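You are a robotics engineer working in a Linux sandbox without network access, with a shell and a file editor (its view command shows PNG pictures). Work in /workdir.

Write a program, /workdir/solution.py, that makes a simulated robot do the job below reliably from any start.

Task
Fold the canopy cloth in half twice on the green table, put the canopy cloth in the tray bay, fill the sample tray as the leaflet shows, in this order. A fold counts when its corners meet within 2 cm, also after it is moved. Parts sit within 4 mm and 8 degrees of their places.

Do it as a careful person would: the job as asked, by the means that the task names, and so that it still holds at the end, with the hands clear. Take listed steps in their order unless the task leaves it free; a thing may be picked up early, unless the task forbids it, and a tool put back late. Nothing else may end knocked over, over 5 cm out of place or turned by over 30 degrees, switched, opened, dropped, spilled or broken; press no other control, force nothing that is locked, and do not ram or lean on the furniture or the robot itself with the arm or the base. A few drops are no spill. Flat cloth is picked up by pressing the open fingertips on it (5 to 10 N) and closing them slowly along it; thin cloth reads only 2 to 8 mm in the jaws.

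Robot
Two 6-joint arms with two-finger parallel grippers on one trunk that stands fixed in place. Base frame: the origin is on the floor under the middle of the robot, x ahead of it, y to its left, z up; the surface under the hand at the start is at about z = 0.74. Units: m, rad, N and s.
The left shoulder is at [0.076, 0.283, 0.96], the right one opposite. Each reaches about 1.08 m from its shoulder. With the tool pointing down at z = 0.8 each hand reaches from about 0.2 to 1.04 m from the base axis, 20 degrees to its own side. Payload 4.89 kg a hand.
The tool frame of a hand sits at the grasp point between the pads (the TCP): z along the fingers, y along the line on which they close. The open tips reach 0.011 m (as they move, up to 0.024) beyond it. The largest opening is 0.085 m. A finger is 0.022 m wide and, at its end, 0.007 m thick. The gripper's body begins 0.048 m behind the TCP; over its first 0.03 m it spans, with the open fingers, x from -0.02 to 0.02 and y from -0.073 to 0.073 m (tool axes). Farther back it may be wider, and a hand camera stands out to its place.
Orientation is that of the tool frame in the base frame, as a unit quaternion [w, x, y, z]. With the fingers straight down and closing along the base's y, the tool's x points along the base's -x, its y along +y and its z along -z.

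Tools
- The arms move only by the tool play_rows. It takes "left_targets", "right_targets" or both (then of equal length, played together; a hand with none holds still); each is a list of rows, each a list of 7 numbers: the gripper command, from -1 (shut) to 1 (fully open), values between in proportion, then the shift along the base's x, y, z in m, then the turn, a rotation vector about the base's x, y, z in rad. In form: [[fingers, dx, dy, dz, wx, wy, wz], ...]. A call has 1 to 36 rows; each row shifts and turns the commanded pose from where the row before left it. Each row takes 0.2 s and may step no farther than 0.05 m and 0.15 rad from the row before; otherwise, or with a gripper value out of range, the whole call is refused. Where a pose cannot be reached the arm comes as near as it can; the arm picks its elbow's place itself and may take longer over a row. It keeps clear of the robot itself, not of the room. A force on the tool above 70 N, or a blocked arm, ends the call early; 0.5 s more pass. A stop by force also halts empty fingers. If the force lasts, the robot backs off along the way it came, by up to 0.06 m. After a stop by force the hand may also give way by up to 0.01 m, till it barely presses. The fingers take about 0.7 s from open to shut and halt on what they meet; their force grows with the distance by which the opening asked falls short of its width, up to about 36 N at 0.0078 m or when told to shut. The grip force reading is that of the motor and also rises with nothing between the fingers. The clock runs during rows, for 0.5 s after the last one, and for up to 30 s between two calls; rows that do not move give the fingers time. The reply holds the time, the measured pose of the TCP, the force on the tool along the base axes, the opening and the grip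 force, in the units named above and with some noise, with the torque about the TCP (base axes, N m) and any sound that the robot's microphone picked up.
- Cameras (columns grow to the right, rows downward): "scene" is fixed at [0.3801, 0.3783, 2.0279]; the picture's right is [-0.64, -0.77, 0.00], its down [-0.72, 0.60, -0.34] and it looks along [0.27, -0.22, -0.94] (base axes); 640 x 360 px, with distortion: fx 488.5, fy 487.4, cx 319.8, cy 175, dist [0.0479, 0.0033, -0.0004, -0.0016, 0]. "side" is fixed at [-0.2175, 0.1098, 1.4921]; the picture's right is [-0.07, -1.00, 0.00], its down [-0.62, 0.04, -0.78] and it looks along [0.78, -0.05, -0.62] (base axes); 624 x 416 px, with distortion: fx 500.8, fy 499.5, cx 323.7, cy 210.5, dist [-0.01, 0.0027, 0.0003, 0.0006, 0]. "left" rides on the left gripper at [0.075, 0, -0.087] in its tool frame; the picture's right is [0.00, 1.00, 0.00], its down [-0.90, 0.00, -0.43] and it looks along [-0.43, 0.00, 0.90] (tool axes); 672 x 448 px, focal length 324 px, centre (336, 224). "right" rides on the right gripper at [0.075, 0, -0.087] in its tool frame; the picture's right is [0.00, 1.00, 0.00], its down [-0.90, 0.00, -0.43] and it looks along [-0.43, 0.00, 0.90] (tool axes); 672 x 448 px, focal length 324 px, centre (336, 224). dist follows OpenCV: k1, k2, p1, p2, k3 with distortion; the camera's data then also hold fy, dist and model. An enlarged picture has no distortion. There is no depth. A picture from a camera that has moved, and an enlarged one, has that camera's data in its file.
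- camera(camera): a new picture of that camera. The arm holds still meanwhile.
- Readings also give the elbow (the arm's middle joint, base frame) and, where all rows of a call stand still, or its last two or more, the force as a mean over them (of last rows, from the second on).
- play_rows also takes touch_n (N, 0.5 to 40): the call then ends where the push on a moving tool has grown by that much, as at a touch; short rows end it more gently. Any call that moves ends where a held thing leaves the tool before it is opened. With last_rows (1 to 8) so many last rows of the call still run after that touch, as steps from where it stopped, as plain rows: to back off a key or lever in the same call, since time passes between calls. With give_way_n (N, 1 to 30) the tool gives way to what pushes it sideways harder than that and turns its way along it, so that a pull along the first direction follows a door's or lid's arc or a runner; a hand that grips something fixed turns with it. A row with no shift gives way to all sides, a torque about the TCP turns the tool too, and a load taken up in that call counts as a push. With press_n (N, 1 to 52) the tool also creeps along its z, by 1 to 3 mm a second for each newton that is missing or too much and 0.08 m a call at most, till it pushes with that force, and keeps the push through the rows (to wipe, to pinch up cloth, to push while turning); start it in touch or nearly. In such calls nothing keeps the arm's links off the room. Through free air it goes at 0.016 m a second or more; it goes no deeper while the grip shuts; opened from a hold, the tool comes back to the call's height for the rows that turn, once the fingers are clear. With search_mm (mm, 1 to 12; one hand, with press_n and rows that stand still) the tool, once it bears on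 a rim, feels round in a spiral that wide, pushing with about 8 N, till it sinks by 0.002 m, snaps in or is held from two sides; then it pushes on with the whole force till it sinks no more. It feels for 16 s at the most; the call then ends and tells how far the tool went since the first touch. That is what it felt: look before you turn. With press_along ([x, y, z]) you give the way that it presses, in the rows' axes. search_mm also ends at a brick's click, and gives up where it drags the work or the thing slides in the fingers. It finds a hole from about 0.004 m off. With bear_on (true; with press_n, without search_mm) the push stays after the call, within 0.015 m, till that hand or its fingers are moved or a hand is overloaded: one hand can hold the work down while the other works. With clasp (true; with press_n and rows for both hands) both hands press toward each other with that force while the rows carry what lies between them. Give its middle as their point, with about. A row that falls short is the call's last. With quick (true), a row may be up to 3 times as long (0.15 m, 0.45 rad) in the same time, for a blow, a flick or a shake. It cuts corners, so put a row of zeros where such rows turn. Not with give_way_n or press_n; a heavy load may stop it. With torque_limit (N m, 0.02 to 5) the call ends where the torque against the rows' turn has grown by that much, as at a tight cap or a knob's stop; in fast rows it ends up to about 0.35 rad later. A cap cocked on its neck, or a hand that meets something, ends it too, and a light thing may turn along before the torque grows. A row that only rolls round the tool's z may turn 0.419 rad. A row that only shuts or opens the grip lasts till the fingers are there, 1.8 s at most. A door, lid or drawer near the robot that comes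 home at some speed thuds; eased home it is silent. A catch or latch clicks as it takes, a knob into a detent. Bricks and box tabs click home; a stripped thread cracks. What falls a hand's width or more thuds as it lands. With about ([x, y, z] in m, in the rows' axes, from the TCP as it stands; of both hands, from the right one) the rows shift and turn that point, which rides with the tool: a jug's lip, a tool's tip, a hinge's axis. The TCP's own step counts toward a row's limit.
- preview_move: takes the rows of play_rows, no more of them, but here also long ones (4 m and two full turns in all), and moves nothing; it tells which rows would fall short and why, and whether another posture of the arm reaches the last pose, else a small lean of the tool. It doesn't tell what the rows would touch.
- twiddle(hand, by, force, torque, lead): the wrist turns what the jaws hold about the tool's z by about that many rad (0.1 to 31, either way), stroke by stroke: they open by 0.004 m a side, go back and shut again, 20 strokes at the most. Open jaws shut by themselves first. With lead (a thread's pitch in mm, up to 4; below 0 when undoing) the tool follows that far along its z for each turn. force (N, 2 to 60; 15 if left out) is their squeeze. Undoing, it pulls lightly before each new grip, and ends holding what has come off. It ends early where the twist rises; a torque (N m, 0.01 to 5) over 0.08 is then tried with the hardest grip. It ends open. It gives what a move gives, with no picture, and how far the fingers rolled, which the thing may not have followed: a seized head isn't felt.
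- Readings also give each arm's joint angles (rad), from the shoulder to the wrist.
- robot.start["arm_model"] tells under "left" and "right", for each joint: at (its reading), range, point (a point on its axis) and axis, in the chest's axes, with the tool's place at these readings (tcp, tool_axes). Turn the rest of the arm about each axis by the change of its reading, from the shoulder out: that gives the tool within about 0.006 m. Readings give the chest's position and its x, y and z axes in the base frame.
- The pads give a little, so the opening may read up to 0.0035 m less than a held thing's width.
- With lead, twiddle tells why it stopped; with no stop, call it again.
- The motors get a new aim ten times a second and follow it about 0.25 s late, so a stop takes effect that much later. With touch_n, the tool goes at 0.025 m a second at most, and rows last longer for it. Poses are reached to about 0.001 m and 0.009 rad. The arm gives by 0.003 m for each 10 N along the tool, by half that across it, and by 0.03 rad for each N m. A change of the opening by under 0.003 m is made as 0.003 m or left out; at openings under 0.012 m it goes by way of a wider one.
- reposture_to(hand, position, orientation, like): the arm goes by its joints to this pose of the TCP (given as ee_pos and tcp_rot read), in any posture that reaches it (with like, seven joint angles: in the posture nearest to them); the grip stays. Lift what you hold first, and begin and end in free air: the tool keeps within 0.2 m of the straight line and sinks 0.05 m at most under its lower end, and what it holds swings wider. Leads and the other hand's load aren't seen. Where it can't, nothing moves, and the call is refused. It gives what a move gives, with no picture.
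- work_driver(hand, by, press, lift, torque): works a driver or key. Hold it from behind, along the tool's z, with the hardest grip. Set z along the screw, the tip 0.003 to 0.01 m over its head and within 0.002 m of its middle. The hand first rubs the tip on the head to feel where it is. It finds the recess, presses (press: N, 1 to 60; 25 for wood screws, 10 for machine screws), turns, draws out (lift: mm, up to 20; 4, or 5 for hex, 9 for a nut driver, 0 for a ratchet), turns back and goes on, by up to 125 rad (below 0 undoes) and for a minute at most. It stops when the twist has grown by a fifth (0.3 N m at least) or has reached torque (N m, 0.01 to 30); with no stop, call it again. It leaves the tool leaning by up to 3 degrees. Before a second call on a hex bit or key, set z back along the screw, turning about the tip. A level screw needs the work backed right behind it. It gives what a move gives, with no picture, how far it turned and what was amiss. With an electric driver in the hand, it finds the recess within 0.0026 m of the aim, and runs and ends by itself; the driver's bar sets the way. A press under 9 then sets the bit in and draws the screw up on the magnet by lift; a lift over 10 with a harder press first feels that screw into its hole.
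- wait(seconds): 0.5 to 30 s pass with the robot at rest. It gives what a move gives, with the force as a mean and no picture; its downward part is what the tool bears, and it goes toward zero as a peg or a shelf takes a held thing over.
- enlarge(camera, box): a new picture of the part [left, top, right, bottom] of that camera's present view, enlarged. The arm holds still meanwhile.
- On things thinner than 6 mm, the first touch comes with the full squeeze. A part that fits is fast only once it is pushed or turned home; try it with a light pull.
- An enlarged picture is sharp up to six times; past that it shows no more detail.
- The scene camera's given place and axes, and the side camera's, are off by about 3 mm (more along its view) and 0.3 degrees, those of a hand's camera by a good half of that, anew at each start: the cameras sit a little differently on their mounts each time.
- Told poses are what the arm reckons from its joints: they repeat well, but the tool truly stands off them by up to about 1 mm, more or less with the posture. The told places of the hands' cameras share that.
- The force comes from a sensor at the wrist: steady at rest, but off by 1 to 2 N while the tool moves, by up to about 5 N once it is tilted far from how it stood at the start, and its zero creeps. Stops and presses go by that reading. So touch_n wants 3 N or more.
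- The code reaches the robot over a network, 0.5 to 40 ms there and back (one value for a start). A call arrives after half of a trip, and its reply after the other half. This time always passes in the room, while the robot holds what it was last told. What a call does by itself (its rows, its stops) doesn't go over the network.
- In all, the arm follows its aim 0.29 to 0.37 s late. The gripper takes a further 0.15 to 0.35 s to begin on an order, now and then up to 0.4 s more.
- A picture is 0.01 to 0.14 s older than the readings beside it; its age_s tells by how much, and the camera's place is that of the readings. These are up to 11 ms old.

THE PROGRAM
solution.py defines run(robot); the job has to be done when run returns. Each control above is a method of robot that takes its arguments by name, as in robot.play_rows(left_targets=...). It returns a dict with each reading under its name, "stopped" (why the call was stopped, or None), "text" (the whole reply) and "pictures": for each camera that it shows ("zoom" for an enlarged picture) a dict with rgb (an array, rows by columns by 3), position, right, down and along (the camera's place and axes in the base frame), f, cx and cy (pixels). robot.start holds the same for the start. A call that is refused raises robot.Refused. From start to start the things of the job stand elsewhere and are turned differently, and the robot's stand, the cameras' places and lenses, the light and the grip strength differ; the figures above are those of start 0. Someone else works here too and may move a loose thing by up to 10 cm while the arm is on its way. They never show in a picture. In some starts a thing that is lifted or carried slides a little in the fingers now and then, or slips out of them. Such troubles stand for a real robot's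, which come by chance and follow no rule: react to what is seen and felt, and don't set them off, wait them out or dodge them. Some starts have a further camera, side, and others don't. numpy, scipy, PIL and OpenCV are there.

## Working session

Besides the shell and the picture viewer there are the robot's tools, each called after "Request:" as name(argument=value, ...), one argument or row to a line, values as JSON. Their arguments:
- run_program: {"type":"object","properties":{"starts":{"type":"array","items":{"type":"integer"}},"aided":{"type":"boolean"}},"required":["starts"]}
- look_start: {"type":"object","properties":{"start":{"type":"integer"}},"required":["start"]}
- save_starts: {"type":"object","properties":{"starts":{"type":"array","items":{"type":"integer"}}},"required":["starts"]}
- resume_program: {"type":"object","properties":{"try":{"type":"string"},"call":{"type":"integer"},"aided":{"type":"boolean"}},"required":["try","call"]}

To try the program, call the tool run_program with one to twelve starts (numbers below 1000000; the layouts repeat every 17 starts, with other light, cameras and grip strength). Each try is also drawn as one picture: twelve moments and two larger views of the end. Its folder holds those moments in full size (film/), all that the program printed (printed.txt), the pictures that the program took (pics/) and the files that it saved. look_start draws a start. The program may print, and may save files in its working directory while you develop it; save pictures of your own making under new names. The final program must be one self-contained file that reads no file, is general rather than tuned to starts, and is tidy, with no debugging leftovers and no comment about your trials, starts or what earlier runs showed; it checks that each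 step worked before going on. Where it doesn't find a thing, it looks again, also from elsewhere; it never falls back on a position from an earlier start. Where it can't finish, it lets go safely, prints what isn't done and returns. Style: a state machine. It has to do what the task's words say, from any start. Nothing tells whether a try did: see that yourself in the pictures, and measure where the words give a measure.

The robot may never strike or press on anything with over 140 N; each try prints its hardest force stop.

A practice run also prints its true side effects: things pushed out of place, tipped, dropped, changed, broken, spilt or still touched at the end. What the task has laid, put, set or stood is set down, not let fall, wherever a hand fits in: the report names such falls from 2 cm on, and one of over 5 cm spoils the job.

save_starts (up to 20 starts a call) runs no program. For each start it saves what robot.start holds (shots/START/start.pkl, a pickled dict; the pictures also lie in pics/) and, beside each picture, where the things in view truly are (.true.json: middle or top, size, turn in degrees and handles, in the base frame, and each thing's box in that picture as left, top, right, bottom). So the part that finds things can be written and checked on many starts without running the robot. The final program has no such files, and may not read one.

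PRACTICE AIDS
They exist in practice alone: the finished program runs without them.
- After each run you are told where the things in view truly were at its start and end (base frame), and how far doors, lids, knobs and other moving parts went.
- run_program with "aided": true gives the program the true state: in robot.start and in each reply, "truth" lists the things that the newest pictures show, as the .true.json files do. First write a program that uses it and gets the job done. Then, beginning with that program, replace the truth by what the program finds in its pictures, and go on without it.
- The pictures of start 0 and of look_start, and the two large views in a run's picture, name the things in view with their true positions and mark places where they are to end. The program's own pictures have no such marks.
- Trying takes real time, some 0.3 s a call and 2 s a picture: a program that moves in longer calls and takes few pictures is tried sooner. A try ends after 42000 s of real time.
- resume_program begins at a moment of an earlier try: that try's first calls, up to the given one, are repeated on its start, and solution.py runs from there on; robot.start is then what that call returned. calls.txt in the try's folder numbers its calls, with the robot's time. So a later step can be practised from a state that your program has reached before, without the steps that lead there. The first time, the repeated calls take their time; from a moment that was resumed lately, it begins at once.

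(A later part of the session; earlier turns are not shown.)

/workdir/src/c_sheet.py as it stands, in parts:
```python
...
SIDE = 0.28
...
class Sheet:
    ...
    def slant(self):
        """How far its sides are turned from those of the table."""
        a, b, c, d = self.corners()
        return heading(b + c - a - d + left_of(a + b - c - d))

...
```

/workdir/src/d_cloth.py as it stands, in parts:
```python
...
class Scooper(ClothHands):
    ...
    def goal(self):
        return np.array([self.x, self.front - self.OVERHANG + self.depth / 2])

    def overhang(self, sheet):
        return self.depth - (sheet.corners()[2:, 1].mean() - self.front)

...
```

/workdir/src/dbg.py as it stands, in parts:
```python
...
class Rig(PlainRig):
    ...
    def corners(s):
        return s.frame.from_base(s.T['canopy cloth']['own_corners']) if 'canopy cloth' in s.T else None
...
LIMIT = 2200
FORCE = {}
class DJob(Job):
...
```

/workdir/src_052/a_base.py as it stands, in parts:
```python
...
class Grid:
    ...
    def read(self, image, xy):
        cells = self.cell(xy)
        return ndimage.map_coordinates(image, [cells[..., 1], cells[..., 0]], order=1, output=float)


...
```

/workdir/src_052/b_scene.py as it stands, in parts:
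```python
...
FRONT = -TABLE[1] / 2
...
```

```bash
cd /workdir; cat src/d_cloth.py
```

```text
# ---------------------------------------------------------------- handling the cloth

PINCH = 0.036
DOWN = [0.0, 0.0, -1.0]


class Pinch:
    """A hand's pose on the cloth, which finger stays still (+1, -1 or 0 for neither) and its yaw for laying."""

    def __init__(self, pose, steady=0.0, lay_yaw=None):
        self.pose, self.steady, self.lay_yaw = pose, steady, lay_yaw

    def spot(self):
        return (self.pose.p + finger_length(PINCH) * self.pose.axes[:, 2])[:2]

    def shut(self):
        return self.pose.moved(at(self.steady * PINCH / 2 * left_of(toward(self.pose.yaw)), 0))


class ClothHands:
    """The ways in which the hands take, move and lay the cloth."""

    OPENING = PINCH

    def __init__(self, rig, tray):
        self.rig, self.tray = rig, tray

    def right_edge(self):
        """How far toward the tray the cloth is laid."""
        return min(self.tray.block().points()[:, 0].min() - 0.03, 0.1)

    def level(self, hand, xy, yaw, opening=PINCH, shift=0.0, without=()):
        """The pose with both fingertips down at xy, from which the hand can shift along its jaws, or None."""
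        rig = self.rig
        way = toward(yaw) * np.sign(np.cos(yaw - rig.bearing(hand, at(xy, 0))))
        lean = np.zeros(2)
        for spot in (xy + shift * left_of(toward(yaw)), xy):
            pose = rig.tipped(hand, at(spot, 0.004), yaw, lean, way, opening, most=0.85 - norm(lean))
            if pose is None:
                return None
            lean = pose.lean
        pose = pose.moved(at(unit(lean) * min(norm(lean), 0.3) * 0.012, 0.009 * np.sin(norm(lean)) - 0.004))
        return pose if rig.room(hand, pose, opening, without) > 0.002 else None

    def across(self, hand, xy, way):
        """The handiest yaw at which the jaws close along way."""
        bearing = self.rig.bearing(hand, at(xy, 0))
        return bearing + wrap(heading(way) + np.pi / 2 - bearing, np.pi)

    def hover(self, hand, pose, height):
        """The pose over the given one, leaning more if the reach asks for it."""
        tip = pose.p + finger_length(0.0) * pose.axes[:, 2] + height * UP
        return self.rig.tipped(hand, tip, pose.yaw, pose.lean) or pose.backed(height)

    def touch_down(self, poses):
        """Lowers each hand from just over its pose till it touches."""
        for hand, pose in poses.items():
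            self.rig.go(hand, pose.moved(-0.008 * UP), touch_n=4)

    def work_jaws(self, grips, start, end, force):
        """Shuts or opens the fingers slowly while they press on the cloth."""
        rig = self.rig
        openings = [start, *np.linspace(start, end, 1 + round(abs(end - start) / 0.0065)), end, end]
        rows = {}
        for hand, grip in grips.items():
            steady = grip.steady * left_of(toward(rig.pose(hand).yaw))
            rows[hand] = [rig.row(hand, at(steady * (before - after) / 2, 0), jaws=after)
                          for before, after in zip(openings, openings[1:])]
            rig.jaws[hand] = end
        if not rig.play(rows, press_n=force, press_along=DOWN):
            rig.set_jaws({hand: end for hand in grips})

    def approach(self, grips):
        self.rig.move({hand: [self.hover(hand, grip.pose, 0.14)] for hand, grip in grips.items()},
                      jaws={hand: self.OPENING for hand in grips})

    def come_down(self, poses):
        self.rig.move({hand: [pose.moved(0.04 * UP), pose.moved(0.014 * UP)] for hand, pose in poses.items()})
        self.touch_down(poses)

    def hold_down(self, hand):
        self.rig.play({hand: [self.rig.row(hand)] * 3}, press_n=8, press_along=DOWN, bear_on=True)

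    def gather(self, grips):
        for hand, grip in grips.items():
            self.work_jaws({hand: grip}, self.OPENING, 0.0, 7.5)

    def pinch(self, grips):
        """Pinches the cloth up from over it and lifts it a little; unless all hands hold it, they let go again."""
        rig = self.rig
        self.come_down({hand: grip.pose for hand, grip in grips.items()})
        self.gather(grips)
        rig.move({hand: [rig.pose(hand).moved(0.02 * UP)] for hand in grips}, speed=0.1)
        held = self.holding(grips)
        if len(held) < len(grips):
            self.unpinch(held)
            self.leave(grips)
        return len(held) == len(grips)

    def holds(self, hand):
        return self.rig.width(hand) > 0.0006

    def holding(self, grips):
        return {hand: grip for hand, grip in grips.items() if self.holds(hand)}

    def unpinch(self, grips, stroke=False):
        """Sets the pinched cloth down and opens each pinch out again; with stroke, on to the cloth's edge."""
        rig = self.rig
        for hand in grips:
            self.touch_down({hand: rig.pose(hand).moved(-rig.tip(hand)[2] * UP)})
        for hand, grip in grips.items():
            self.work_jaws({hand: grip}, 0.0, PINCH + 0.01, 4)
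            outward = -grip.steady * left_of(toward(rig.pose(hand).yaw))
            if stroke and len(grips) > 1 and outward[0] * OUTWARD[hand] > 0.9:
                rig.go(hand, rig.pose(hand).moved(at(0.032 * outward, 0)), speed=0.04, press_n=3, press_along=DOWN)
                if hand == "left":
                    self.hold_down(hand)

    def rise(self, hands, height):
        self.rig.insist({hand: [self.hover(hand, self.rig.pose(hand), z) for z in (0.03, height)] for hand in hands})

    def leave(self, hands):
        rig = self.rig
        if any(rig.jaws[hand] < 0.018 for hand in hands):
            rig.set_jaws({hand: max(rig.jaws[hand], PINCH) for hand in hands})
        self.rise(hands, 0.12)

    def slide(self, hand, sheet, opening, track):
        """Presses the open fingertips on the cloth's middle and takes it along a track of (xy, turn), if it can."""
        rig = self.rig
        track = [(sheet.middle, 0.0)] + track
        yaws = rig.bearing(hand, at(track[-1][0], 0)) - track[-1][1] / 2 + np.radians(np.arange(-75, 76, 15))

        def footing(k):
            soles = sheet.middle + np.outer([-1, 1], left_of(toward(yaws[k]))) * (opening / 2 + 0.003)
            return min(sheet.grid.read(sheet.depth, soles).min(), 0.025) - 0.001 * abs(k - 5)

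        for k in sorted(range(len(yaws)), key=footing, reverse=True):
            poses = [self.level(hand, xy, yaws[k] + turn, opening) for xy, turn in track]
            if all(poses):
                break
        else:
            return False
        rig.go(hand, self.hover(hand, poses[0], 0.1), poses[0].moved(0.03 * UP), jaws=opening)
        rig.go(hand, poses[0].moved(-0.008 * UP), touch_n=3)
        lift = (rig.pose(hand).p - poses[0].p)[2]
        rig.go(hand, *[pose.moved(lift * UP) for pose in poses[1:]], speed=0.07, turn=0.6, press_n=3, press_along=DOWN)
        self.rise([hand], 0.1)
        return True


class Smoother(ClothHands):
    """Opens and flattens edges and corners that are curled or turned over."""

    PATS = [(0.065, 0.012), (0.038, 0.012), (0.02, 0.028), (0.008, 0.008)]

    def _pat(self, hand, spots, way, travel, floor=0.0):
        """Presses the shut fingertips on these spots, going that far along way as they come down."""
        rig, yaw, poses = self.rig, self.across(hand, spots[0], way), []
        for xy in spots:
            over = rig.tipped(hand, at(xy - travel * way, floor + 0.022), yaw, most=0.8)
            pose = over and rig.tipped(hand, at(xy, floor), yaw, over.lean, most=0.2)
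            if pose and min(rig.room(hand, p, without=["tray"] * (floor > 0)) for p in (over, pose)) > 0.002:
                poses.append((over, pose))
        for k, (over, pose) in enumerate(poses):
            rig.go(hand, self.hover(hand, rig.pose(hand), 0.022) if k else self.hover(hand, over, 0.05), over, jaws=0.0)
            rig.go(hand, pose.moved(0.002 * UP), pose.moved(-0.004 * UP), touch_n=4)
        if poses:
            self.rise([hand], 0.07)

    def _sweep(self, xy, way, first, last, lean, force):
        """One fingertip holds the cloth down at xy while the jaws open along way; a lean lifts the other off it."""
        rig, hand = self.rig, "left"
        yaw = self.across(hand, xy, way)
        steady = -np.sign(way @ left_of(toward(yaw)))
        pose = self.level(hand, xy + first / 2 * way, yaw, first, steady * (first - last) / 2)
        openings = [opening for opening in np.arange(last, first + 0.009, -0.005).round(3)
                    if pose and rig.room(hand, pose.moved(at((opening - first) / 2 * way, 0)), opening) > 0.003]
        if openings:
            pose = Pose(pose.p, yaw, pose.lean + lean * way)
            rig.go(hand, self.hover(hand, pose, 0.05), pose.moved(0.018 * UP), jaws=first)
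            self.touch_down({hand: pose})
            self.work_jaws({hand: Pinch(pose, steady)}, first, openings[0], force)
            self.rise([hand], 0.05)

    @staticmethod
    def _corner(sheet, k):
        """A place on the outline at the corner that a fingertip covers, the way outward and what is lacking."""
        xy, lack = sheet.lacks(k)[0]
        aside = left_of(unit(lack))
        return xy + 0.014 * (unit(sheet.middle - xy) @ aside) * aside, unit(lack), norm(lack)

    def ease_out(self, sheet, k):
        """A corner that lacks little has mostly a pleat; one that lacks much is turned over."""
        if sheet.flaws()[k] < 0.014:
            self.stretch_out(sheet, k, PINCH)
        else:
            self.brush_out(sheet, k)

    def stretch_out(self, sheet, k, span=0.05):
        """Draws a pleat at the corner out."""
        xy, way, _ = self._corner(sheet, k)
        self._sweep(xy - (0.011 + span) * way, way, span, span + 0.02, 0.0, 10)

    def pat_out(self, sheet, k):
        """Flattens a corner that is curled up."""
        xy, way, lack = self._corner(sheet, k)
        self._pat("left", [xy - 0.015 * way, xy + (lack - 0.006) * way], way, 0.012)

    def brush_out(self, sheet, k):
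        """Opens a corner that is turned over on top, and its edges."""
        hems = [(xy, unit(lack), norm(lack)) for xy, lack in sheet.lacks(k)[1:] if norm(lack) > 0.009]
        for xy, way, lack in [self._corner(sheet, k)] + hems:
            length = max(2 * lack + 0.036, 0.068)
            self._sweep(xy + (lack - length) * way, way, 0.013, min(length, 0.08), 0.04, 7)

    def square_up(self, sheet, skew):
        """Draws the cloth out along the diagonal that is too short by skew."""
        rig = self.rig
        ends = sheet.corners()[[3, 1] if skew > 0 else [0, 2]]
        way = unit(ends[0] - ends[1])
        spots = {hand: xy + 0.06 * OUTWARD[hand] * way for hand, xy in zip(HANDS, ends)}
        poses = {hand: self.level(hand, xy, rig.bearing(hand, at(xy, 0))) for hand, xy in spots.items()}
        if all(poses.values()) and rig.apart(poses, PINCH) > 0.015:
            self.approach({hand: Pinch(pose) for hand, pose in poses.items()})
            self.come_down(poses)
            self.hold_down("right")
            pull = min(abs(skew) + 0.003, 0.022) * way
            rig.go("left", rig.pose("left").moved(at(pull, 0)), speed=0.012, press_n=5, press_along=DOWN)
            self.leave(HANDS)

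    def pat_packet(self, sheet):
        """Flattens the end of the packet that was turned over, toward its free corners at the far right."""
        corner, end = sheet.corners()[2:]
        self._pat("left", corner + turned(self.PATS, heading(end - corner)), left_of(unit(corner - end)), 0.008)

    def pat_in_bay(self, hand, sheet):
        """Flattens the free corners of the packet in the bay, at the near left."""
        (corner, end), tray, room = sheet.corners()[:2], self.tray, BAY_SIZE / 2 - 0.018
        spots = tray.frame.from_base([at(corner + xy, 0) for xy in turned(self.PATS[2:], heading(end - corner))])
        spots = [tray.place(np.clip(p[:2], BAY - room, BAY + room))[:2] for p in spots]
        self._pat(hand, spots, left_of(unit(corner - end)), 0.008, FLOOR)


class Spreader(ClothHands):
    """Opens the cloth out: both hands take the two likeliest corners, draw it taut and lay it."""

    FAR_EDGE = -0.03
    YAWS = ((90, 270), (180,))
    LIFT = [(-0.12, 0.32), (-0.22, 0.32)]
    TRAIL = [(-0.24, 0.33), (-0.22, 0.25), (-0.08, 0.06), (-0.04, 0.03)]
    # After so many lays that leave the cloth doubled, its layers are parted.
    PATIENCE = 5

    def __init__(self, rig, tray):
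        super().__init__(rig, tray)
        self.forget()

    def forget(self):
        self.known, self.taken = [], []
        self.laid, self.slid, self.stalled = False, None, False
        self.slides = self.misses = self.doubled = 0

    def unfold(self, sheet):
        """Starts anew on a cloth that lies folded along its near side, with its far corners bare."""
        self.forget()
        corners = sheet.corners()
        self.taken, self.known = list(corners[:2]), [(xy, 1.0) for xy in corners[2:]]

    def peel_next(self, corners):
        """Starts anew on a cloth whose own corners lie on each other at these places."""
        self.forget()
        self.known, self.doubled = [(xy, 1.2) for xy in corners], self.PATIENCE

    def advance(self, sheet):
        """One step toward a flat cloth; gives the place where the cloth then lies."""
        self.doubled = self.doubled + self.laid if sheet.area < 0.58 * SIDE ** 2 else 0
        self._recall(sheet)
        if self.doubled >= self.PATIENCE or self.tray.block().beside(sheet.middle) < 0.03:
            return self._fetch(sheet)
        pairs = self._pairs(sheet)
        for merit, a, b in pairs:
            if merit < pairs[0][0] - (0.15, 0.5, 9.0)[min(self.slides, 2)]:
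                break
            grips = self._grips(sheet, a, b)
            if grips:
                self.stalled = sheet.open
                return self._take(grips, dict(zip(HANDS, (a, b))))
        if pairs and self.slides < 2 and self._arrange(sheet, *pairs[0][1:]):
            return self.rig.tip("left")[:2]
        for tip in sorted(sheet.tips(), key=lambda t: -self._worth(t) - 3 * norm(t.xy - sheet.middle)):
            grip = self._grip("left", sheet, tip, 0.0)
            if grip:
                return self._take({"left": grip}, {"left": tip})
        return self._fetch(sheet)

    def _recall(self, sheet):
        """Brings what is known of the corners up to date: what trails behind a lay is nearly always one."""
        if self.slid:
            follow = self.slid[0].carried_to(sheet, self.slid[1])
            self.known = [(follow(xy), value) for xy, value in self.known]
            self.taken = [follow(xy) for xy in self.taken]
        if self.laid:
            free = [tip.xy for tip in sheet.tips() if all(norm(tip.xy - xy) > 0.09 for xy in self.taken)]
            if free:
                tail = max(free, key=lambda xy: min(norm(xy - held) for held in self.taken))
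                depth = self.FAR_EDGE - tail[1]
                self.known += [(xy, 0.85 if xy is tail else 0.3 + 0.45 * ((self.FAR_EDGE - xy[1]) / depth) ** 4)
                               for xy in free if xy is tail or xy[1] < self.FAR_EDGE - 0.6 * depth]
< truncated lines 312-483 >
...None
        grips = {hand: Pinch(pose)}
        if not self._peel(hand, pose):
            self.leave(grips)
            self.misses += 1
            return sheet.middle
        self.rise(grips, 0.3)
        rig.insist({hand: way}, speed=0.14)
        held, end = self.holding(grips), rig.tip(hand)[:2] + [0.0, 0.025]
        self.unpinch(held)
        self.leave(grips)
        self.forget()
        self.laid, self.known, self.taken = bool(held), [(end, 0.9 * worth)], [end]
        return np.array([x, -0.15])

    def _peel(self, hand, pose):
        """Pinches ever wider till the jaws hold cloth, since the narrowest pinch takes the top layer alone."""
        rig = self.rig
        rig.make_way(hand, self.hover(hand, pose, 0.15))
        for opening in (0.024, 0.027, 0.031, PINCH):
            rig.go(hand, pose.moved(0.04 * UP), jaws=opening)
            self.touch_down({hand: pose})
            self.work_jaws({hand: Pinch(pose)}, opening, 0.0, 5)
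            if rig.width(hand) > 0.008:
                return False
            rig.go(hand, pose.moved(0.04 * UP), speed=0.1)
            if self.holds(hand):
                return True
        return False


class Folder(ClothHands):
    """Folds the cloth in half by lifting it at its middle line with both hands and laying it down on one side."""

    YAWS = {"left": 0.0, "right": np.pi}
    OPENING = 0.028
    # Ways of (y, z, lean) on which the far or the near half of the hanging cloth comes to lie underneath.
    FAR_UNDER = [(-0.4, 0.15, -0.2), (-0.395, 0.11, -0.2), (-0.34, 0.095, -0.4), (-0.295, 0.08, -0.55),
                 (-0.25, 0.048, -0.7), (-0.205, 0.008, -0.8), (-0.17, 0.04, -0.8)]
    NEAR_UNDER = [(-0.02, 0.15, 0.2), (-0.03, 0.137, 0.2), (-0.13, 0.117, 0.4), (-0.18, 0.092, 0.55),
                  (-0.225, 0.05, 0.7), (-0.27, 0.008, 0.8), (-0.305, 0.04, 0.8)]

    def grips(self, sheet, share=0.5):
        """Pinches just inside the left and right edges, at this share of the way from the near edge, or None."""
        a, b, c, d = sheet.corners()
        spots = {"left": a + share * (d - a), "right": b + share * (c - b)}
        line, grips = spots["right"] - spots["left"], {}
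        for hand, xy in spots.items():
            # A leaning fingertip bears on its outer edge only, so it goes farther in.
            for inset in (0.016, 0.025):
                pose = self.level(hand, xy - inset * OUTWARD[hand] * unit(line), heading(line) + self.YAWS[hand])
                if pose is None or abs(heading(line)) > 0.4:
                    return None
                if not pose.lean.any():
                    break
            grips[hand] = Pinch(pose)
        return grips

    def in_place(self, sheet):
        """Whether the flat cloth lies within reach, clear of the tray and of the table's front."""
        clear = self.tray.block().beside(sheet.outline).min() > 0.015 and sheet.outline[:, 1].min() > FRONT + 0.012
        return clear and abs(sheet.slant()) < 0.25 and bool(self.grips(sheet))

    def centre(self, sheet):
        goal = np.array([self.right_edge() - 0.005 - SIDE / 2, -0.165])
        return self.slide("left", sheet, 0.075, [(goal + sheet.middle - sheet.corners().mean(0), -sheet.slant())])

    def corner_height(self, sheet, k):
        """How high the corner stands, from how far out it seems to lie when seen from either side."""
        rig, corners, seen = self.rig, sheet.corners(), []
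        out = unit(corners[k] - corners[k - 2])
        yaw = self.across("left", corners[k], out)
        for slope in (-0.55, 0.85):
            sight = unit(SIGHT + [0.0, slope * out @ left_of(toward(yaw)), 0.0])
            rig.make_way("left", rig.facing("left", at(corners[k], 0), 0.29, yaw, sight), JAW_MAX)
            view = rig.view("left")
            patch = Sheet(view, corners[k] - 0.04 * out, 0.09, self.tray, 0.0)
            if not patch.found:
                return np.inf
            tip = (patch.outline @ out).max()
            seen.append((tip, (tip - view.eye[:2] @ out) / view.eye[2]))
        return np.divide(*np.subtract(*seen))

    def gather(self, grips):
        self.work_jaws(grips, self.OPENING, 0.0, 7)

    def fold(self, sheet, way, share=0.5):
        """Lifts the cloth at this share from its near edge and lays it on that way; False if it was not lifted."""
        rig, grips = self.rig, self.grips(sheet, share)
        if not grips:
            return False
        spots = {hand: grip.spot() for hand, grip in grips.items()}
        right = self.right_edge() - sheet.grid.read(sheet.depth, [spots["right"]])[0]
        xs = {"left": right - norm(spots["right"] - spots["left"]) + 0.003, "right": right}
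        paths = {hand: self._lay_poses(hand, x, np.multiply(way, [1, 2 * share, 1])) for hand, x in xs.items()}
        if not all(paths.values()):
            return False
        self.approach(grips)
        for hand, grip in grips.items():
            view = rig.view(hand)
            if not sheet.unmoved(view):
                return False
            if share == 0.5:
                grip.pose = self._centred(grip, sheet, view)
        if not self.pinch(grips):
            return False
        rig.move({hand: [self.hover(hand, rig.pose(hand), share * SIDE + 0.015), path[0]] for hand, path in paths.items()}, speed=0.12)
        rig.move({hand: path[1:-1] for hand, path in paths.items()}, speed=0.09)
        rig.set_jaws({hand: 0.025 for hand in grips})
        rig.insist({hand: [path[-1], self.hover(hand, path[-1], 0.1)] for hand, path in paths.items()}, speed=0.12)
        return True

    def _lay_poses(self, hand, x, way):
        """The hand's poses on that way, tipping the ridge over as far as reach and room allow, or None."""
        rig, yaw = self.rig, self.YAWS[hand]
        for most in np.arange(0.8, 0.05, -0.05):
            poses = [rig.tipped(hand, [x, y, z], yaw, (0.0, np.clip(lean, -most, most)), most=0.8) for y, z, lean in way]
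            if all(pose and rig.room(hand, pose, 0.025) > 0.002 for pose in poses):
                return poses
        return None

    def _centred(self, grip, sheet, view):
        """The pose shifted along its jaws onto the cloth's middle line, which runs just beside a stripe."""
        pose, spot = grip.pose, grip.spot()
        way = left_of(toward(pose.yaw))
        beside = np.sign(sheet.stripe_offset(sheet.corners().mean(0), way, 0.05)) * np.ptp(STRIPE_INSETS) / 2
        shift = Sheet(view, spot, 0.1, self.tray).stripe_offset(spot + beside * way, way)
        return pose.moved(at(np.clip(shift, -0.01, 0.01) * way, 0))


class Scooper(ClothHands):
    """Takes all layers of the folded cloth by an end that stands out over the table's front."""

    OVERHANG = 0.022
    GAP = 0.003
    TO_CORNER = 0.02
    FLAT = 1.3
    YAW = np.pi
    # The turned end comes down steeply, so that its free corners don't droop, and from their side, so that they trail.
    LANDING = [(0.086, 0.109, 0.2, 0.008), (0.053, 0.087, 0.2, 0.012), (0.031, 0.055, 0.25, 0.015),
               (0.0155, 0.028, 0.35, 0.011), (0.007, 0.015, 0.6, 0.004), (0.003, 0.011, 0.9, 0.0)]

    def __init__(self, rig, tray):
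        super().__init__(rig, tray)
        self.x, self.front, self.depth = 0.0, FRONT, SIDE

    def choose_place(self, x, depth):
        """Measures the table's front at x, where folded cloth of this depth is to stand out over it."""
        rig = self.rig
        for aside in (0.0, -0.15, 0.15):
            rig.make_way("left", rig.facing("left", [x + aside, -0.255, 0.0], 0.35, np.pi / 2), JAW_MAX)
            front = front_edge(rig.view("left"), x)
            if front:
                break
        self.x, self.front, self.depth = x, front or FRONT, depth

    def goal(self):
        return np.array([self.x, self.front - self.OVERHANG + self.depth / 2])

    def overhang(self, sheet):
        return self.depth - (sheet.corners()[2:, 1].mean() - self.front)

    def in_place(self, sheet):
        aside = sheet.corners()[:, 0].mean() - self.x
        return abs(self.overhang(sheet) - self.OVERHANG + 0.001) < 0.007 and abs(aside) < 0.025 and abs(sheet.slant()) < 0.06

    def swing(self, sheet, turn):
        """Slides the folded cloth to where it has room, turns it there till it is square to the table, and on to its place."""
        corners, goal = sheet.corners(), self.goal()
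        middle = corners.mean(0)
        if not turn and sheet.outline[:, 1].min() < self.front:
            middle = corners[2:].mean(0) - self.depth / 2 * left_of(toward(sheet.slant()))
        turn -= sheet.slant()
        reach = np.linalg.norm(corners - sheet.middle, axis=1).max()
        pivot = np.array([min(goal[0], self.right_edge() + 0.02 - reach), max(goal[1], FRONT + reach)])
        track = [(pivot, share * turn) for share in np.linspace(0, 1, 5)] if abs(turn) > 0.4 else []
        return self.slide("left", sheet, 0.075, track + [(goal + turned(sheet.middle - middle, turn), turn)])

    @staticmethod
    def _resting(tip, yaw, lean, opening):
        """The pose with the jaws one over the other and the lower fingertip at tip."""
        pose = Pose(tip, yaw, lean)
        lower = pose.axes[:, 1] * -np.sign(pose.axes[2, 1])
        return pose.moved(-finger_length(opening) * pose.axes[:, 2] - opening / 2 * lower)

    def _work_upper_jaw(self, hand, tip, yaw, lean, openings):
        """Takes the jaws through these openings while the lower fingertip stays at tip."""
        rig = self.rig
        steps = [rig.pose(hand).p] + [self._resting(tip, yaw, lean, opening).p for opening in openings]
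        rig.jaws[hand] = openings[-1]
        rig.play({hand: [rig.row(hand, b - a, jaws=opening) for a, b, opening in zip(steps, steps[1:], openings)]
                  + [rig.row(hand)] * 2})

    def _scoop(self, hand, x, sheet):
        """Sweeps the drooping layers up with the lower finger and shuts the jaws; False if they hold nothing."""
        rig, y = self.rig, self.front - self.GAP
        way = [(0.06, 0.1, 0.8), (0.065, 0.0, 1.15), (0.04, -0.04, self.FLAT), (0.0, -0.04, self.FLAT),
               (0.0, -0.022, self.FLAT), (0.007, -0.003, self.FLAT), (0.0, -0.003, self.FLAT)]
        poses = [self._resting([x, y - back, z], self.YAW, (0.0, lean), JAW_MAX) for back, z, lean in way]
        rig.make_way(hand, poses[0], JAW_MAX)
        if not sheet.unmoved(rig.view(hand), self.front + 0.02):
            return False
        rig.go(hand, *poses[1:3])
        rig.go(hand, poses[3], speed=0.08)
        rig.go(hand, *poses[4:], speed=0.03)
        self._work_upper_jaw(hand, [x, y - 0.001, -0.001], self.YAW, (0.0, self.FLAT), np.linspace(JAW_MAX, 0.0, 9)[1:])
        if rig.width(hand) > 0.001:
            return True
        rig.set_jaws({hand: JAW_MAX})
        rig.go(hand, *poses[1::-1])
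        return False

    def _carry(self, hand, poses, speed):
        """Takes the held cloth through these poses; False, with the hand drawn off, if it has lost the cloth."""
        self.rig.go(hand, *poses, speed=speed)
        if self.holds(hand):
            return True
        self.leave([hand])
        return False

    def _let_go(self, hand):
        """Opens the jaws a little and draws the lower finger out from under the cloth."""
        rig = self.rig
        pose = rig.pose(hand)
        self._work_upper_jaw(hand, rig.tip(hand), pose.yaw, pose.lean, [0.008, 0.016])
        out = rig.pose(hand).moved(at(-0.03 * unit(pose.lean), 0.0))
        rig.insist({hand: [self.hover(hand, out, height) for height in (0.022, 0.1)]}, speed=0.1)

    def fold_place(self):
        """The x at which the left hand reaches farthest over the table's front."""
        root = self.rig.frame.from_base(self.rig.arms["left"].root)
        return float(np.clip(root[0] + 0.255, -0.2, self.right_edge() - 0.075))

    def fold(self, sheet):
        """Turns the strip's near half over onto its far half; False if it was not lifted."""
        rig, hand, corners = self.rig, "left", sheet.corners()
        x, held = corners[:2, 0].mean() + 0.003, self.overhang(sheet) - self.GAP
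        if not self._scoop(hand, x, sheet):
            return False
        to_corner, radius = corners[1, 0] - x + 0.001, self.depth / 2 - held
        end = Frame([corners[2, 0], self.front + 0.008 + self.depth / 2, 0.0], 0.0)

        def over(back, z, lean, aside=0.0):
            tip = end.to_base([aside - to_corner, -back, z])
            return self._resting(tip, self.YAW + end.yaw, turned([0.0, lean], end.yaw), 0.0)

        def arc(degrees, slack):
            angle = np.radians(degrees)
            back, z = (radius - slack) * toward(angle) + [self.depth / 2, 0.0]
            return over(back, z, np.clip(np.pi / 2 - angle - 0.3 * (degrees < 60), -most, 0.85))

        most = next((lean for lean in np.arange(0.9, 0.3, -0.05) if rig.reaches(hand, over(held, 0.011, -lean - 0.04))), 0.3)
        if self._carry(hand, [arc(14, 0.0)], 0.08) and self._carry(hand, [arc(k, 0.004) for k in (25, 45, 70, 90)], 0.1):
            end = strip_end(rig.view(hand), end)
            landing = [over(held + back, z, -min(lean, most), aside) for back, z, lean, aside in self.LANDING]
            if self._carry(hand, landing[:3], 0.08) and self._carry(hand, landing[3:], 0.05):
                self._let_go(hand)
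        return True

    def carrier(self):
        """The hand that reaches the bay with the least stretch."""
        return min(HANDS, key=lambda hand: self.rig.posture(hand, Pose(self.tray.place(BAY, 0.1), 0.0, (0.0, 0.5))).stretch)

    def _lay_poses(self, hand, x, near, length):
        """The way on which the hanging packet is laid with its held end at near, as flat as there is room for."""
        rig, turn = self.rig, self.tray.frame.yaw
        for last in np.arange(0.9, 0.45, -0.05):
            way = [(0.115, length + 0.07, 0.5), (0.11, length + 0.005, 0.5), (0.04, 0.055, (0.5 + last) / 2), (0.0, 0.018, last)]
            poses = [rig.tipped(hand, self.tray.place([x, near + y], z), self.YAW + turn, turned([0.0, lean], turn))
                     for y, z, lean in way]
            if all(poses) and min(rig.room(hand, pose, 0.018, ["tray"]) for pose in poses) > 0.008:
                return poses
        return None

    def stow(self, sheet):
        """Lays the packet in the bay; False if it was not lifted."""
        rig, hand = self.rig, self.carrier()
        x, y = sheet.corners()[:, 0].mean() - self.TO_CORNER, self.front - self.GAP
        held = self.overhang(sheet) - self.GAP
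        lift = [rig.tipped(hand, [x, y + on, z], self.YAW, (0.0, lean)) for on, z, lean in ((0.015, 0.05, 1.2), (0.08, 0.19, 0.5))]
        lay = self._lay_poses(hand, BAY[0] - self.TO_CORNER, BAY[1] - self.depth / 2 + held + 0.005, self.depth - held)
        if not lay or not all(lift) or not self._scoop(hand, x, sheet):
            return False
        if self._carry(hand, lift + lay[:1], 0.12) and self._carry(hand, lay[1:], 0.06):
            self._let_go(hand)
        return True
```

```bash
cd /workdir; cat fake2.py | head -150; sed -n 305,490p src/d_cloth.py
```

```text
# dry run with a rendered flat scene: python3 fake2.py START...
from fake import *
g={};exec(compile(open('/workdir/solution.py').read(),'solution.py','exec'),g)
FLAW=os.environ.get("FLAW");K1=os.environ.get("K1");os.chdir('/workdir/tmp')
for n in map(int,sys.argv[1:]):
    F=g['Frame'](*table(n));TF=g['Frame']([.225,-.118,0],0);box=[None]
    def render(d):
        v=g['View'](d,F);u=np.stack(np.meshgrid(np.arange(672),np.arange(448)),-1);ins=g['inside'];P=v.ground(u);im=np.zeros((448,672,3),np.uint8)+70
        im[ins(P,(1.2,.68))]=(110,150,105);im[ins(P,(.42,.3),(.11,.26))]=220
        Q=TF.from_base(v.ground(u,.018));im[ins(Q,(.212,.37))]=(60,63,72);im[ins(Q,(.2,.182),(0,-.0875))]=130
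        for c,r in g['SOCKETS']: im[np.linalg.norm(Q[...,:2]-c,axis=-1)<r]=50
        now=getattr(J,'now','')
        sc=J.scooper
        c,sz={'inspect_strip':((-.05,-.26),(.28,.14)),'inspect_edge':(sc.goal(),(.14,sc.depth)),'fold_again':(sc.goal(),(.14,sc.depth)),'stow':(sc.goal(),(.14,sc.depth)),'inspect_packet':((sc.x,-.26),(.14,.14)),'pat_packet':((sc.x,-.26),(.14,.14)),'inspect_bay':((.225,-.026),(.14,.14))}.get(now,((-.05,-.17),(.28,.28) if J.tries['spread']>1 else (.2,.26)))
        m=ins(P,sz,c)
        if now=='choose_fold' and K1 and v.eye[0]<-.05: m=ins(v.ground(u,.006),sz,c)
        if sz[0]==.28 and sz[1]==.28 and FLAW and not J.tries["turn over"] and now=='inspect_flat': m&=np.abs(P[...,:2]-c).sum(-1)<.255
        im[m]=(35,50,120);im[m&(np.abs((P[...,:2]-c+np.array(sz)/2-.022+.028)%.056-.028)<.006).any(-1)]=(70,115,175);return cv2.GaussianBlur(im,(0,0),.7)
    fk=Fake(n,render);fk.st['left_width']=fk.st['right_width']=.085
    old=fk.play_rows
    def pr(**k):
        r=old(**k)
        for h in ('left','right'):
            fk.st[h+'_width']=r[h+'_width']=max(r[h+'_width'],.004)
            if h+'_targets' in k:
                J.rig.last=r;p=J.rig.pose(h)
                if J.rig.frame.yaw and not J.rig.reaches(h,p): print('   unreachable',J.now,h,p.p,np.array(J.rig.posture(h,p)[:3]))
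        if J.rig.frame.yaw:
            a=J.rig.apart({h:J.rig.pose(h) for h in ('left','right')})
            if a<.03: print('   apart',J.now,round(a,3),J.rig.tip('left').round(2))
        return r
    fk.play_rows=pr
    J=g['DJob'](fk);J.rig.T={};print('start',n);J.run(stop=('survey',));print(round(fk.st['time']),'s',J.rig.n,'calls',{k:(b.centre-b.half).round(2).tolist() for k,b in J.rig.blocks.items() if k in('leaflet 0','tray')})
        if self.laid:
            free = [tip.xy for tip in sheet.tips() if all(norm(tip.xy - xy) > 0.09 for xy in self.taken)]
            if free:
                tail = max(free, key=lambda xy: min(norm(xy - held) for held in self.taken))
                depth = self.FAR_EDGE - tail[1]
                self.known += [(xy, 0.85 if xy is tail else 0.3 + 0.45 * ((self.FAR_EDGE - xy[1]) / depth) ** 4)
                               for xy in free if xy is tail or xy[1] < self.FAR_EDGE - 0.6 * depth]
        self.slid, self.laid = None, False

    def _worth(self, tip):
        """How likely the tip is one of the cloth's own corners."""
        near = [(norm(xy - tip.xy), value) for xy, value in self.known if norm(xy - tip.xy) < 0.045]
        prior = min(near)[1] if near else np.interp(tip.angle, [0.9, 1.7, 2.3], [0.4, 0.15, 0.0])
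        return float(max(prior, np.interp(tip.likeness, [0.4, 0.8], [0, 1]))) + 0.15 * tip.likeness

    def _pairs(self, sheet):
        """(merit, left tip, right tip), the best first."""
        found = []
        tips = sheet.tips()
        for a in tips:
            for b in tips:
                line = b.xy - a.xy
                aside = unit(left_of(line)) @ (a.xy - sheet.middle)
                if norm(line) < 0.15 or aside < -0.015:
                    continue
                diagonal = norm(line) > np.interp(aside, [0.0, 0.03, 0.06], [0.2, 0.265, SIDE + 0.007])
                merit = self._worth(a) + self._worth(b) + 3 * min(norm(line), 0.26) - 0.06 * abs(heading(line))
                merit -= 0.7 * diagonal
                if self.taken and all(min(norm(tip.xy - xy) for xy in self.taken) < 0.05 for tip in (a, b)):
                    merit -= 0.1 if sheet.open and not self.stalled else 0.9
                found.append((merit, a, b))
        return sorted(found, key=lambda pair: -pair[0])

    def _lay_spot(self, hand, yaw):
        """Where the hand lays its corner down when it stands at this yaw."""
        slant = abs(np.sin(yaw))
        x = self.right_edge() - np.interp(slant, [0.0, 0.7, 1.0], [0.025, 0.04, 0.07])
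        y = self.FAR_EDGE - np.interp(slant, [0.0, 0.7, 1.0], [0.032, 0.028, 0.012])
        return np.array([x - 0.19 * (hand == "left"), y])

    def _lay_yaws(self, hand):
        """Jaws along the held edge leave it smoothest; they turn from there only as the reach asks for it."""
        for yaws in self.YAWS:
            good = [yaw for yaw in np.radians(yaws) if self.level(hand, self._lay_spot(hand, yaw), yaw)]
            if good:
                return good
        return []

    def _grip(self, hand, sheet, tip, slant):
        """The pinch nearest to the tip that has both fingertips on the cloth, or None."""
        spots = Grid(tip.xy - 0.06, tip.xy + 0.06, 0.002).points()[..., :2].reshape(-1, 2)
        turn = slant + wrap(heading(tip.inward) - heading([-OUTWARD[hand], -1.0]) - slant)
        options = []
        for lay_yaw in self._lay_yaws(hand):
            for skew in np.radians([0, -15, 15, -30, 30, -45, 45]):
                yaw = lay_yaw + turn + skew
                soles = turned([(u, side * (PINCH / 2 + v)) for u in (-0.006, 0.006) for v in (0.0015, 0.0055)
                                for side in (-1, 1)], yaw)
                good = spots[sheet.grid.read(sheet.depth, spots[:, None] + soles).min(1) >= 0.0035 + 0.004 * self.misses]
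                roll = wrap(lay_yaw - self.rig.bearing(hand, at(self._lay_spot(hand, lay_yaw), 0))) + turn + skew
                if len(good) and abs(roll) < Rig.ROLL:
                    xy = good[np.linalg.norm(good - tip.xy, axis=1).argmin()]
                    cost = norm(xy - tip.xy) + 0.02 * abs(skew) * tip.likeness + 0.002 * abs(roll)
                    options.append((cost, xy, yaw, lay_yaw))
        for _, xy, yaw, lay_yaw in sorted(options, key=lambda option: option[0]):
            steady = np.sign((xy - tip.xy) @ left_of(toward(yaw)))
            pose = self.level(hand, xy, yaw, shift=steady * PINCH / 2)
            if pose and xy[1] > FRONT + 0.02:
                return Pinch(pose, steady, lay_yaw)
        return None

    def _grips(self, sheet, a, b):
        slant = heading(b.xy - a.xy)
        if abs(slant) > 1.1:
            return None
        grips = {hand: self._grip(hand, sheet, tip, slant) for hand, tip in zip(HANDS, (a, b))}
        return grips if all(grips.values()) and self._gap(grips) > 0.015 else None

    def _gap(self, grips):
        """The least gap between the arms, from these pinches till the cloth hangs before the robot."""
        rig = self.rig
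        shut = {hand: grip.shut() for hand, grip in grips.items()}
        ends = self._paths(grips, self._slack_span(shut), self.LIFT)
        ways = {hand: [rig.unwound(hand, pose) for pose in (self.hover(hand, shut[hand], 0.14), ends[hand][0])] for hand in grips}
        return min(rig.apart({hand: grip.pose for hand, grip in grips.items()}, PINCH), rig.apart(shut),
                   *(rig.apart({hand: a.blend(b, s) for hand, (a, b) in ways.items()}) for s in np.linspace(0, 1, 6)))

    @staticmethod
    def _slack_span(poses):
        tips = [pose.p + finger_length(0.0) * pose.axes[:, 2] for pose in poses.values()]
        return max(norm(tips[0] - tips[-1]) - 0.01, 0.145)

    def _arrange(self, sheet, a, b):
        """Slides the cloth so that these tips lie where the hands can take them."""
        outline, edge = sheet.outline[::5] - sheet.middle, self.right_edge()

        def excess(turn):
            return turned(outline, turn)[:, 0].max() - turned(b.xy - sheet.middle, turn)[0]

        square = -heading(b.xy - a.xy)
        turn = min(square - np.radians([0, 15, 30]), key=lambda t: excess(t) + 0.03 * abs(t - square))
        ends = turned([a.xy - sheet.middle, b.xy - sheet.middle], turn)
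        goal = np.array([edge - min(max(excess(turn) - 0.02, 0), 0.02) - ends[1, 0],
                         min(self.FAR_EDGE - ends[:, 1].max(), -0.1)])
        track = []
        for share in np.linspace(0, 1, 9)[1:]:
            xy = sheet.middle + min(2 * share, 1) * (goal - sheet.middle)
            if share < 1:
                xy -= np.maximum(xy + turned(outline, share * turn).max(0) - [edge + 0.02, 0.07], 0)
            track.append((xy, share * (turn + np.clip(0.3 * turn, -0.4, 0.4) * sheet.area / SIDE ** 2)))
        if not self.slide("left", sheet, 0.075, track):
            return False
        self.slid, self.slides = (sheet, turn), self.slides + 1
        return True

    def _paths(self, grips, span, way):
        """The poses of the hands, span apart, along a way of (y from where they lay the cloth, z)."""
        rig = self.rig
        spots = {hand: self._lay_spot(hand, grip.lay_yaw) for hand, grip in grips.items()}
        if len(grips) > 1:
            spots["left"][0] = spots["right"][0] - span
        paths = {}
        for hand, grip in grips.items():
            end = self.level(hand, spots[hand] + [0.0, way[-1][0]], grip.lay_yaw, shift=-grip.steady * 0.056)
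            leans = [end.lean if end and z < 0.038 else (0.0, 0.0) for _, z in way]
            paths[hand] = [rig.tipped(hand, at(spots[hand] + [0.0, y], z), grip.lay_yaw, lean) or rig.pose(hand)
                           for (y, z), lean in zip(way, leans)]
        return paths

    def _carry(self, grips, span, way, **options):
        """Takes the hands along such a way; gives those that still hold the cloth."""
        self.rig.insist(self._paths(grips, span, way), **options)
        return self.holding(grips)

    def _take(self, grips, tips):
        """Lifts the cloth by these tips, draws it taut and lays it out behind them."""
        rig = self.rig
        values = {hand: min(self._worth(tip), 1.0) for hand, tip in tips.items()}
        self.approach(grips)
        if not self.pinch(grips):
            self.misses = (self.misses + 1) % 3
            self.taken = self.taken if self.misses else [tip.xy for tip in tips.values()]
            return np.mean([tip.xy for tip in tips.values()], 0) - [0.0, 0.08]
        span = self._slack_span({hand: rig.pose(hand) for hand in grips})
        self.rise(grips, 0.14)
        both = len(self._carry(grips, span, self.LIFT)) > 1
        if both:
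            rig.go("left", *[self._paths(grips, wide, self.LIFT)["left"][-1] for wide in np.linspace(span, 0.38, 5)[1:]], touch_n=4)
            span = rig.tip("right")[0] - rig.tip("left")[0] - 0.003
        short = both * float(np.interp(span, [0.26, 0.32], [0.0, 0.06]))
        by_edge = both and min(values.values()) > 0.5 and span < 0.275
        if by_edge:
            way = [(-0.34, 0.31), (-0.335, 0.13), (-0.28, 0.06), (-0.15, 0.04)]
        else:
            way = [(-0.26, 0.29 - short), (-0.21, 0.22 - short), (-0.06 - short, 0.06)]
        held = self._carry(grips, span, way + [(0.008 - short, 0.036), (-short, 0.018)], speed=0.14)
        spots = {hand: rig.tip(hand)[:2] + [0.03 * OUTWARD[hand], 0.02] for hand in held}
        self.unpinch(held, stroke=by_edge)
        self.leave(grips)
        self.slides, self.misses, self.laid = 0, 0, bool(held)
        self.known = [(xy, 0.9 * values[hand]) for hand, xy in spots.items()]
        self.taken = list(spots.values()) or [tip.xy for tip in tips.values()]
        return np.array([self.right_edge() - 0.15, -0.16])

    def _fetch(self, sheet):
        """Takes the top layer by a corner, or else anywhere, and lays it out on the free table; gives that place or None."""
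        rig, x = self.rig, self.right_edge() - 0.11
        spots = [(tip.xy + 0.028 * tip.inward, tip.inward, min(self._worth(tip), 1.0))
                 for tip in sorted(sheet.tips(), key=self._worth, reverse=True)]
        spots += [(sheet.middle + 0.04 * toward(angle), toward(angle), 0.0) for angle in range(6)]
        spots = [spot for spot in spots if sheet.covers([spot[0]])[0] and abs(self.tray.block().beside(spot[0])) > 0.028]
        for (xy, inward, worth), hand, turn in itertools.product(spots[self.misses:], HANDS, (0.0, np.pi)):
            yaw = self.across(hand, xy, inward) + turn
            pose = self.level(hand, xy, yaw, without=["tray"])
            way = [rig.tipped(hand, [x, y, z], yaw - np.pi / 2 - heading(inward), most=0.8) for y, z in self.TRAIL]
            if pose and all(way) and xy[1] > FRONT + 0.02:
                break
        else:
            return None
        grips = {hand: Pinch(pose)}
        if not self._peel(hand, pose):
            self.leave(grips)
            self.misses += 1
            return sheet.middle
        self.rise(grips, 0.3)
        rig.insist({hand: way}, speed=0.14)
```

```bash
cd /workdir; ./build.sh a_base.py b_scene.py c_sheet.py d_cloth.py e_parts.py f_fill.py g_job.py dbg.py; time UNDO=inspect_bay python fake2.py 6 | cut -c1-1500; grep -n "STATE\|SNAP\|FRONT" tmp/notes.txt | cut -c1-160 | sed -n 1,75p
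```

```text
start 6
   unreachable spread right [ 0.044 -0.048  0.029] [ 0.98   1.889 -0.346]
   unreachable spread right [ 0.044 -0.048  0.049] [ 0.981  1.857 -0.346]
0.66 s 0.66 s 0.99/2,1,1,1 P2 0.99/1,1,0,1 h3=0.5(0) fold_once 0.50 B1.2,1.3 e 0.49 fold_again 0.25 pat_packet 0.25 B1.1 e 0.24 stow 0.25 B1.4 undo_fold P1 0.99/2,2,1,1 h3=0.0(0) fold_once 0.50 B1.1,1.3 e 0.49 e 0.49 e 0.49 e 0.49 e 0.49 e 0.49 e 0.49 e 0.49 e 0.49 e 0.49 e 0.49 e 0.49 e 0.49 e 0.49 e 0.49 e 0.49 e 0.49 e 0.49 e 0.49 e 0.49 e 0.49 e 0.49 e 0.49 e 0.49 e 0.49 e 0.49 e 0.49 e 0.49 e finish
Stopped, as the cloth could not be brought to the table's edge. Not done: fold the cloth in half twice; put the cloth in the tray bay; set the red handle in its socket; set the black handle in its socket; set the blue handle in its socket; set the yellow handle in its socket; set the black runner in its socket; set the white runner in its socket; set the brown knob in its socket; set the pink knob in its socket; set the brown ferrule in its socket; set the gold ferrule in its socket; set the silver finial in its socket; set the teal finial in its socket.
543 s 339 calls {'tray': [0.12, -0.31]}
1:0 0 STATE find_work_place 
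4:1 1 STATE find_tray 
7:4 3 STATE calibrate 
26:21 28 STATE inspect_flat {'left': array([-0., -0., -0.,  0., -0., -0.]), 'right': array([-0.,  0., -0., -0.,  0.,  0.])}
30:23 32 SNAP calibrate-inspect_flat  area0.66 sides [198. 258. 198. 259.] flaws 
31:23 32 STATE spread 
40:27 42 STATE inspect_flat 
44:29 44 SNAP spread-inspect_flat  area0.66 sides [198. 258. 198. 259.] flaws 
45:29 44 STATE spread 
54:33 54 STATE inspect_flat 
58:35 56 SNAP spread-inspect_flat  area0.99 sides [278. 277. 278. 278.] flaws [2. 1. 1. 1.]
59:35 56 STATE spread 
98:54 93 STATE inspect_flat 
104:57 100 SNAP spread-inspect_flat  area0.99 sides [278. 278. 278. 279.] flaws [1. 1. 0. 1.]
105:57 100 STATE choose_fold 
111:61 105 STATE fold_once 
137:73 126 STATE inspect_strip 
142:76 134 SNAP fold_once-inspect_strip  area0.50 sides [278. 139. 278. 138.] flaws 
145:78 136 STATE bring_to_edge 
154:82 146 STATE inspect_edge 
157:84 149 SNAP bring_to_edge-inspect_edge  area0.49 sides [138. 275. 138. 275.] flaws 
158:84 149 STATE fold_again 
159:84 149 FRONT -0.3443302437394886 0.27794978 0.027974874 -2.6879763481701957e-06
182:97 174 STATE inspect_packet 
185:99 178 SNAP fold_again-inspect_packet  area0.25 sides [138. 139. 138. 139.] flaws 
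186:99 178 STATE pat_packet 
207:110 192 SNAP inspect_packet-pat_packet  area0.25 sides [138. 137. 138. 138.] flaws 
210:112 193 STATE bring_to_edge 
221:117 208 STATE inspect_edge 
224:119 211 SNAP bring_to_edge-inspect_edge  area0.24 sides [138. 136. 138. 136.] flaws 
225:119 211 STATE stow 
231:122 218 FRONT -0.3443302436811106 0.13757259 0.027786285 1.3595949255318374e-08
250:132 244 STATE inspect_bay 
256:136 249 SNAP stow-inspect_bay  area0.25 sides [139. 139. 140. 139.] flaws 
257:136 249 STATE undo_fold 
258:136 249 STATE spread 
279:146 271 STATE inspect_flat 
285:149 278 SNAP spread-inspect_flat  area0.99 sides [278. 277. 278. 278.] flaws [2. 2. 1. 1.]
286:149 278 STATE choose_fold 
292:153 284 STATE fold_once 
318:165 304 STATE inspect_strip 
323:168 313 SNAP fold_once-inspect_strip  area0.50 sides [278. 139. 278. 138.] flaws 
326:170 314 STATE bring_to_edge 
335:174 325 STATE inspect_edge 
338:176 327 SNAP bring_to_edge-inspect_edge  area0.49 sides [138. 275. 138. 275.] flaws 
339:176 327 STATE bring_to_edge 
348:180 333 STATE inspect_edge 
351:182 335 SNAP bring_to_edge-inspect_edge  area0.49 sides [138. 275. 138. 275.] flaws 
352:182 335 STATE bring_to_edge 
361:186 341 STATE inspect_edge 
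364:188 343 SNAP bring_to_edge-inspect_edge  area0.49 sides [138. 275. 138. 275.] flaws 
365:188 343 STATE bring_to_edge 
374:192 348 STATE inspect_edge 
377:194 351 SNAP bring_to_edge-inspect_edge  area0.49 sides [138. 275. 138. 275.] flaws 
378:194 351 STATE bring_to_edge 
387:198 356 STATE inspect_edge 
390:200 359 SNAP bring_to_edge-inspect_edge  area0.49 sides [138. 275. 138. 275.] flaws 
391:200 359 STATE bring_to_edge 
400:204 364 STATE inspect_edge 
403:206 367 SNAP bring_to_edge-inspect_edge  area0.49 sides [138. 275. 138. 275.] flaws 
404:206 367 STATE bring_to_edge 
413:210 372 STATE inspect_edge 
416:212 374 SNAP bring_to_edge-inspect_edge  area0.49 sides [138. 275. 138. 275.] flaws 
417:212 374 STATE bring_to_edge 
426:216 380 STATE inspect_edge 
429:218 382 SNAP bring_to_edge-inspect_edge  area0.49 sides [138. 275. 138. 275.] flaws 
430:218 382 STATE bring_to_edge 
439:222 388 STATE inspect_edge 
442:224 390 SNAP bring_to_edge-inspect_edge  area0.49 sides [138. 275. 138. 275.] flaws 
443:224 390 STATE bring_to_edge 
452:228 396 STATE inspect_edge 
455:230 398 SNAP bring_to_edge-inspect_edge  area0.49 sides [138. 275. 138. 275.] flaws 
456:230 398 STATE bring_to_edge 
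465:234 404 STATE inspect_edge 
468:236 406 SNAP bring_to_edge-inspect_edge  area0.49 sides [138. 275. 138. 275.] flaws 
real	0m18.414s
user	0m18.496s
sys	0m0.767s
```

```bash
cd /workdir; python - <<'E'
import re
p='src/d_cloth.py';s=open(p).read()
s=s.replace("""        self.x, self.front, self.depth = 0.0, FRONT, SIDE
""","""        self.x, self.front, self.depth, self.swings = 0.0, FRONT, SIDE, 0
""")
s=s.replace("""        self.x, self.front, self.depth = x, front or FRONT, depth
""","""        self.x, self.front, self.depth, self.swings = x, front or FRONT, depth, 0
""")
s=s.replace("""        aside = sheet.corners()[:, 0].mean() - self.x
        return abs(self.overhang(sheet) - self.OVERHANG + 0.001) < 0.007 and abs(aside) < 0.025 and abs(sheet.slant()) < 0.06
""","""        errors = [self.overhang(sheet) - self.OVERHANG + 0.001, sheet.corners()[:, 0].mean() - self.x, sheet.slant()]
        return (np.abs(errors) < np.multiply([0.007, 0.025, 0.06], max(1.0, self.swings / 4))).all()
""")
s=s.replace("""        corners, goal = sheet.corners(), self.goal()
        middle = corners.mean(0)
""","""        corners, goal = sheet.corners(), self.goal()
        middle, self.swings = corners.mean(0), self.swings + 1
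""")
open(p,'w').write(s)
p='src/dbg.py';s=open(p).read()
s=s.replace("FORCE = {}","FORCE = {918: 'inspect_bay', 920: 'inspect_bay'}")
open(p,'w').write(s)
E
./build.sh a_base.py b_scene.py c_sheet.py d_cloth.py e_parts.py f_fill.py g_job.py dbg.py; UNDO=inspect_bay python fake2.py 6 | cut -c1-700; cp -r src src_055; df -h /workdir | tail -1
```

```text
start 6
   unreachable spread right [ 0.044 -0.048  0.029] [ 0.98   1.889 -0.346]
   unreachable spread right [ 0.044 -0.048  0.049] [ 0.981  1.857 -0.346]
0.66 s 0.66 s 0.99/2,1,1,1 P2 0.99/1,1,0,1 h3=0.5(0) fold_once 0.50 B1.2,1.3 e 0.49 fold_again 0.25 pat_packet 0.25 B1.1 e 0.24 stow 0.25 B1.4 undo_fold P1 0.99/2,2,1,1 h3=0.0(0) fold_once 0.50 B1.1,1.3 e 0.49 e 0.49 e 0.49 e 0.49 e 0.49 fold_again 0.25 pat_packet 0.25 B1.1 e 0.24 stow 0.25 B1.4
460 s 252 calls {'tray': [0.12, -0.31]}
/dev/vda        252G   14G   68G  18% /
```

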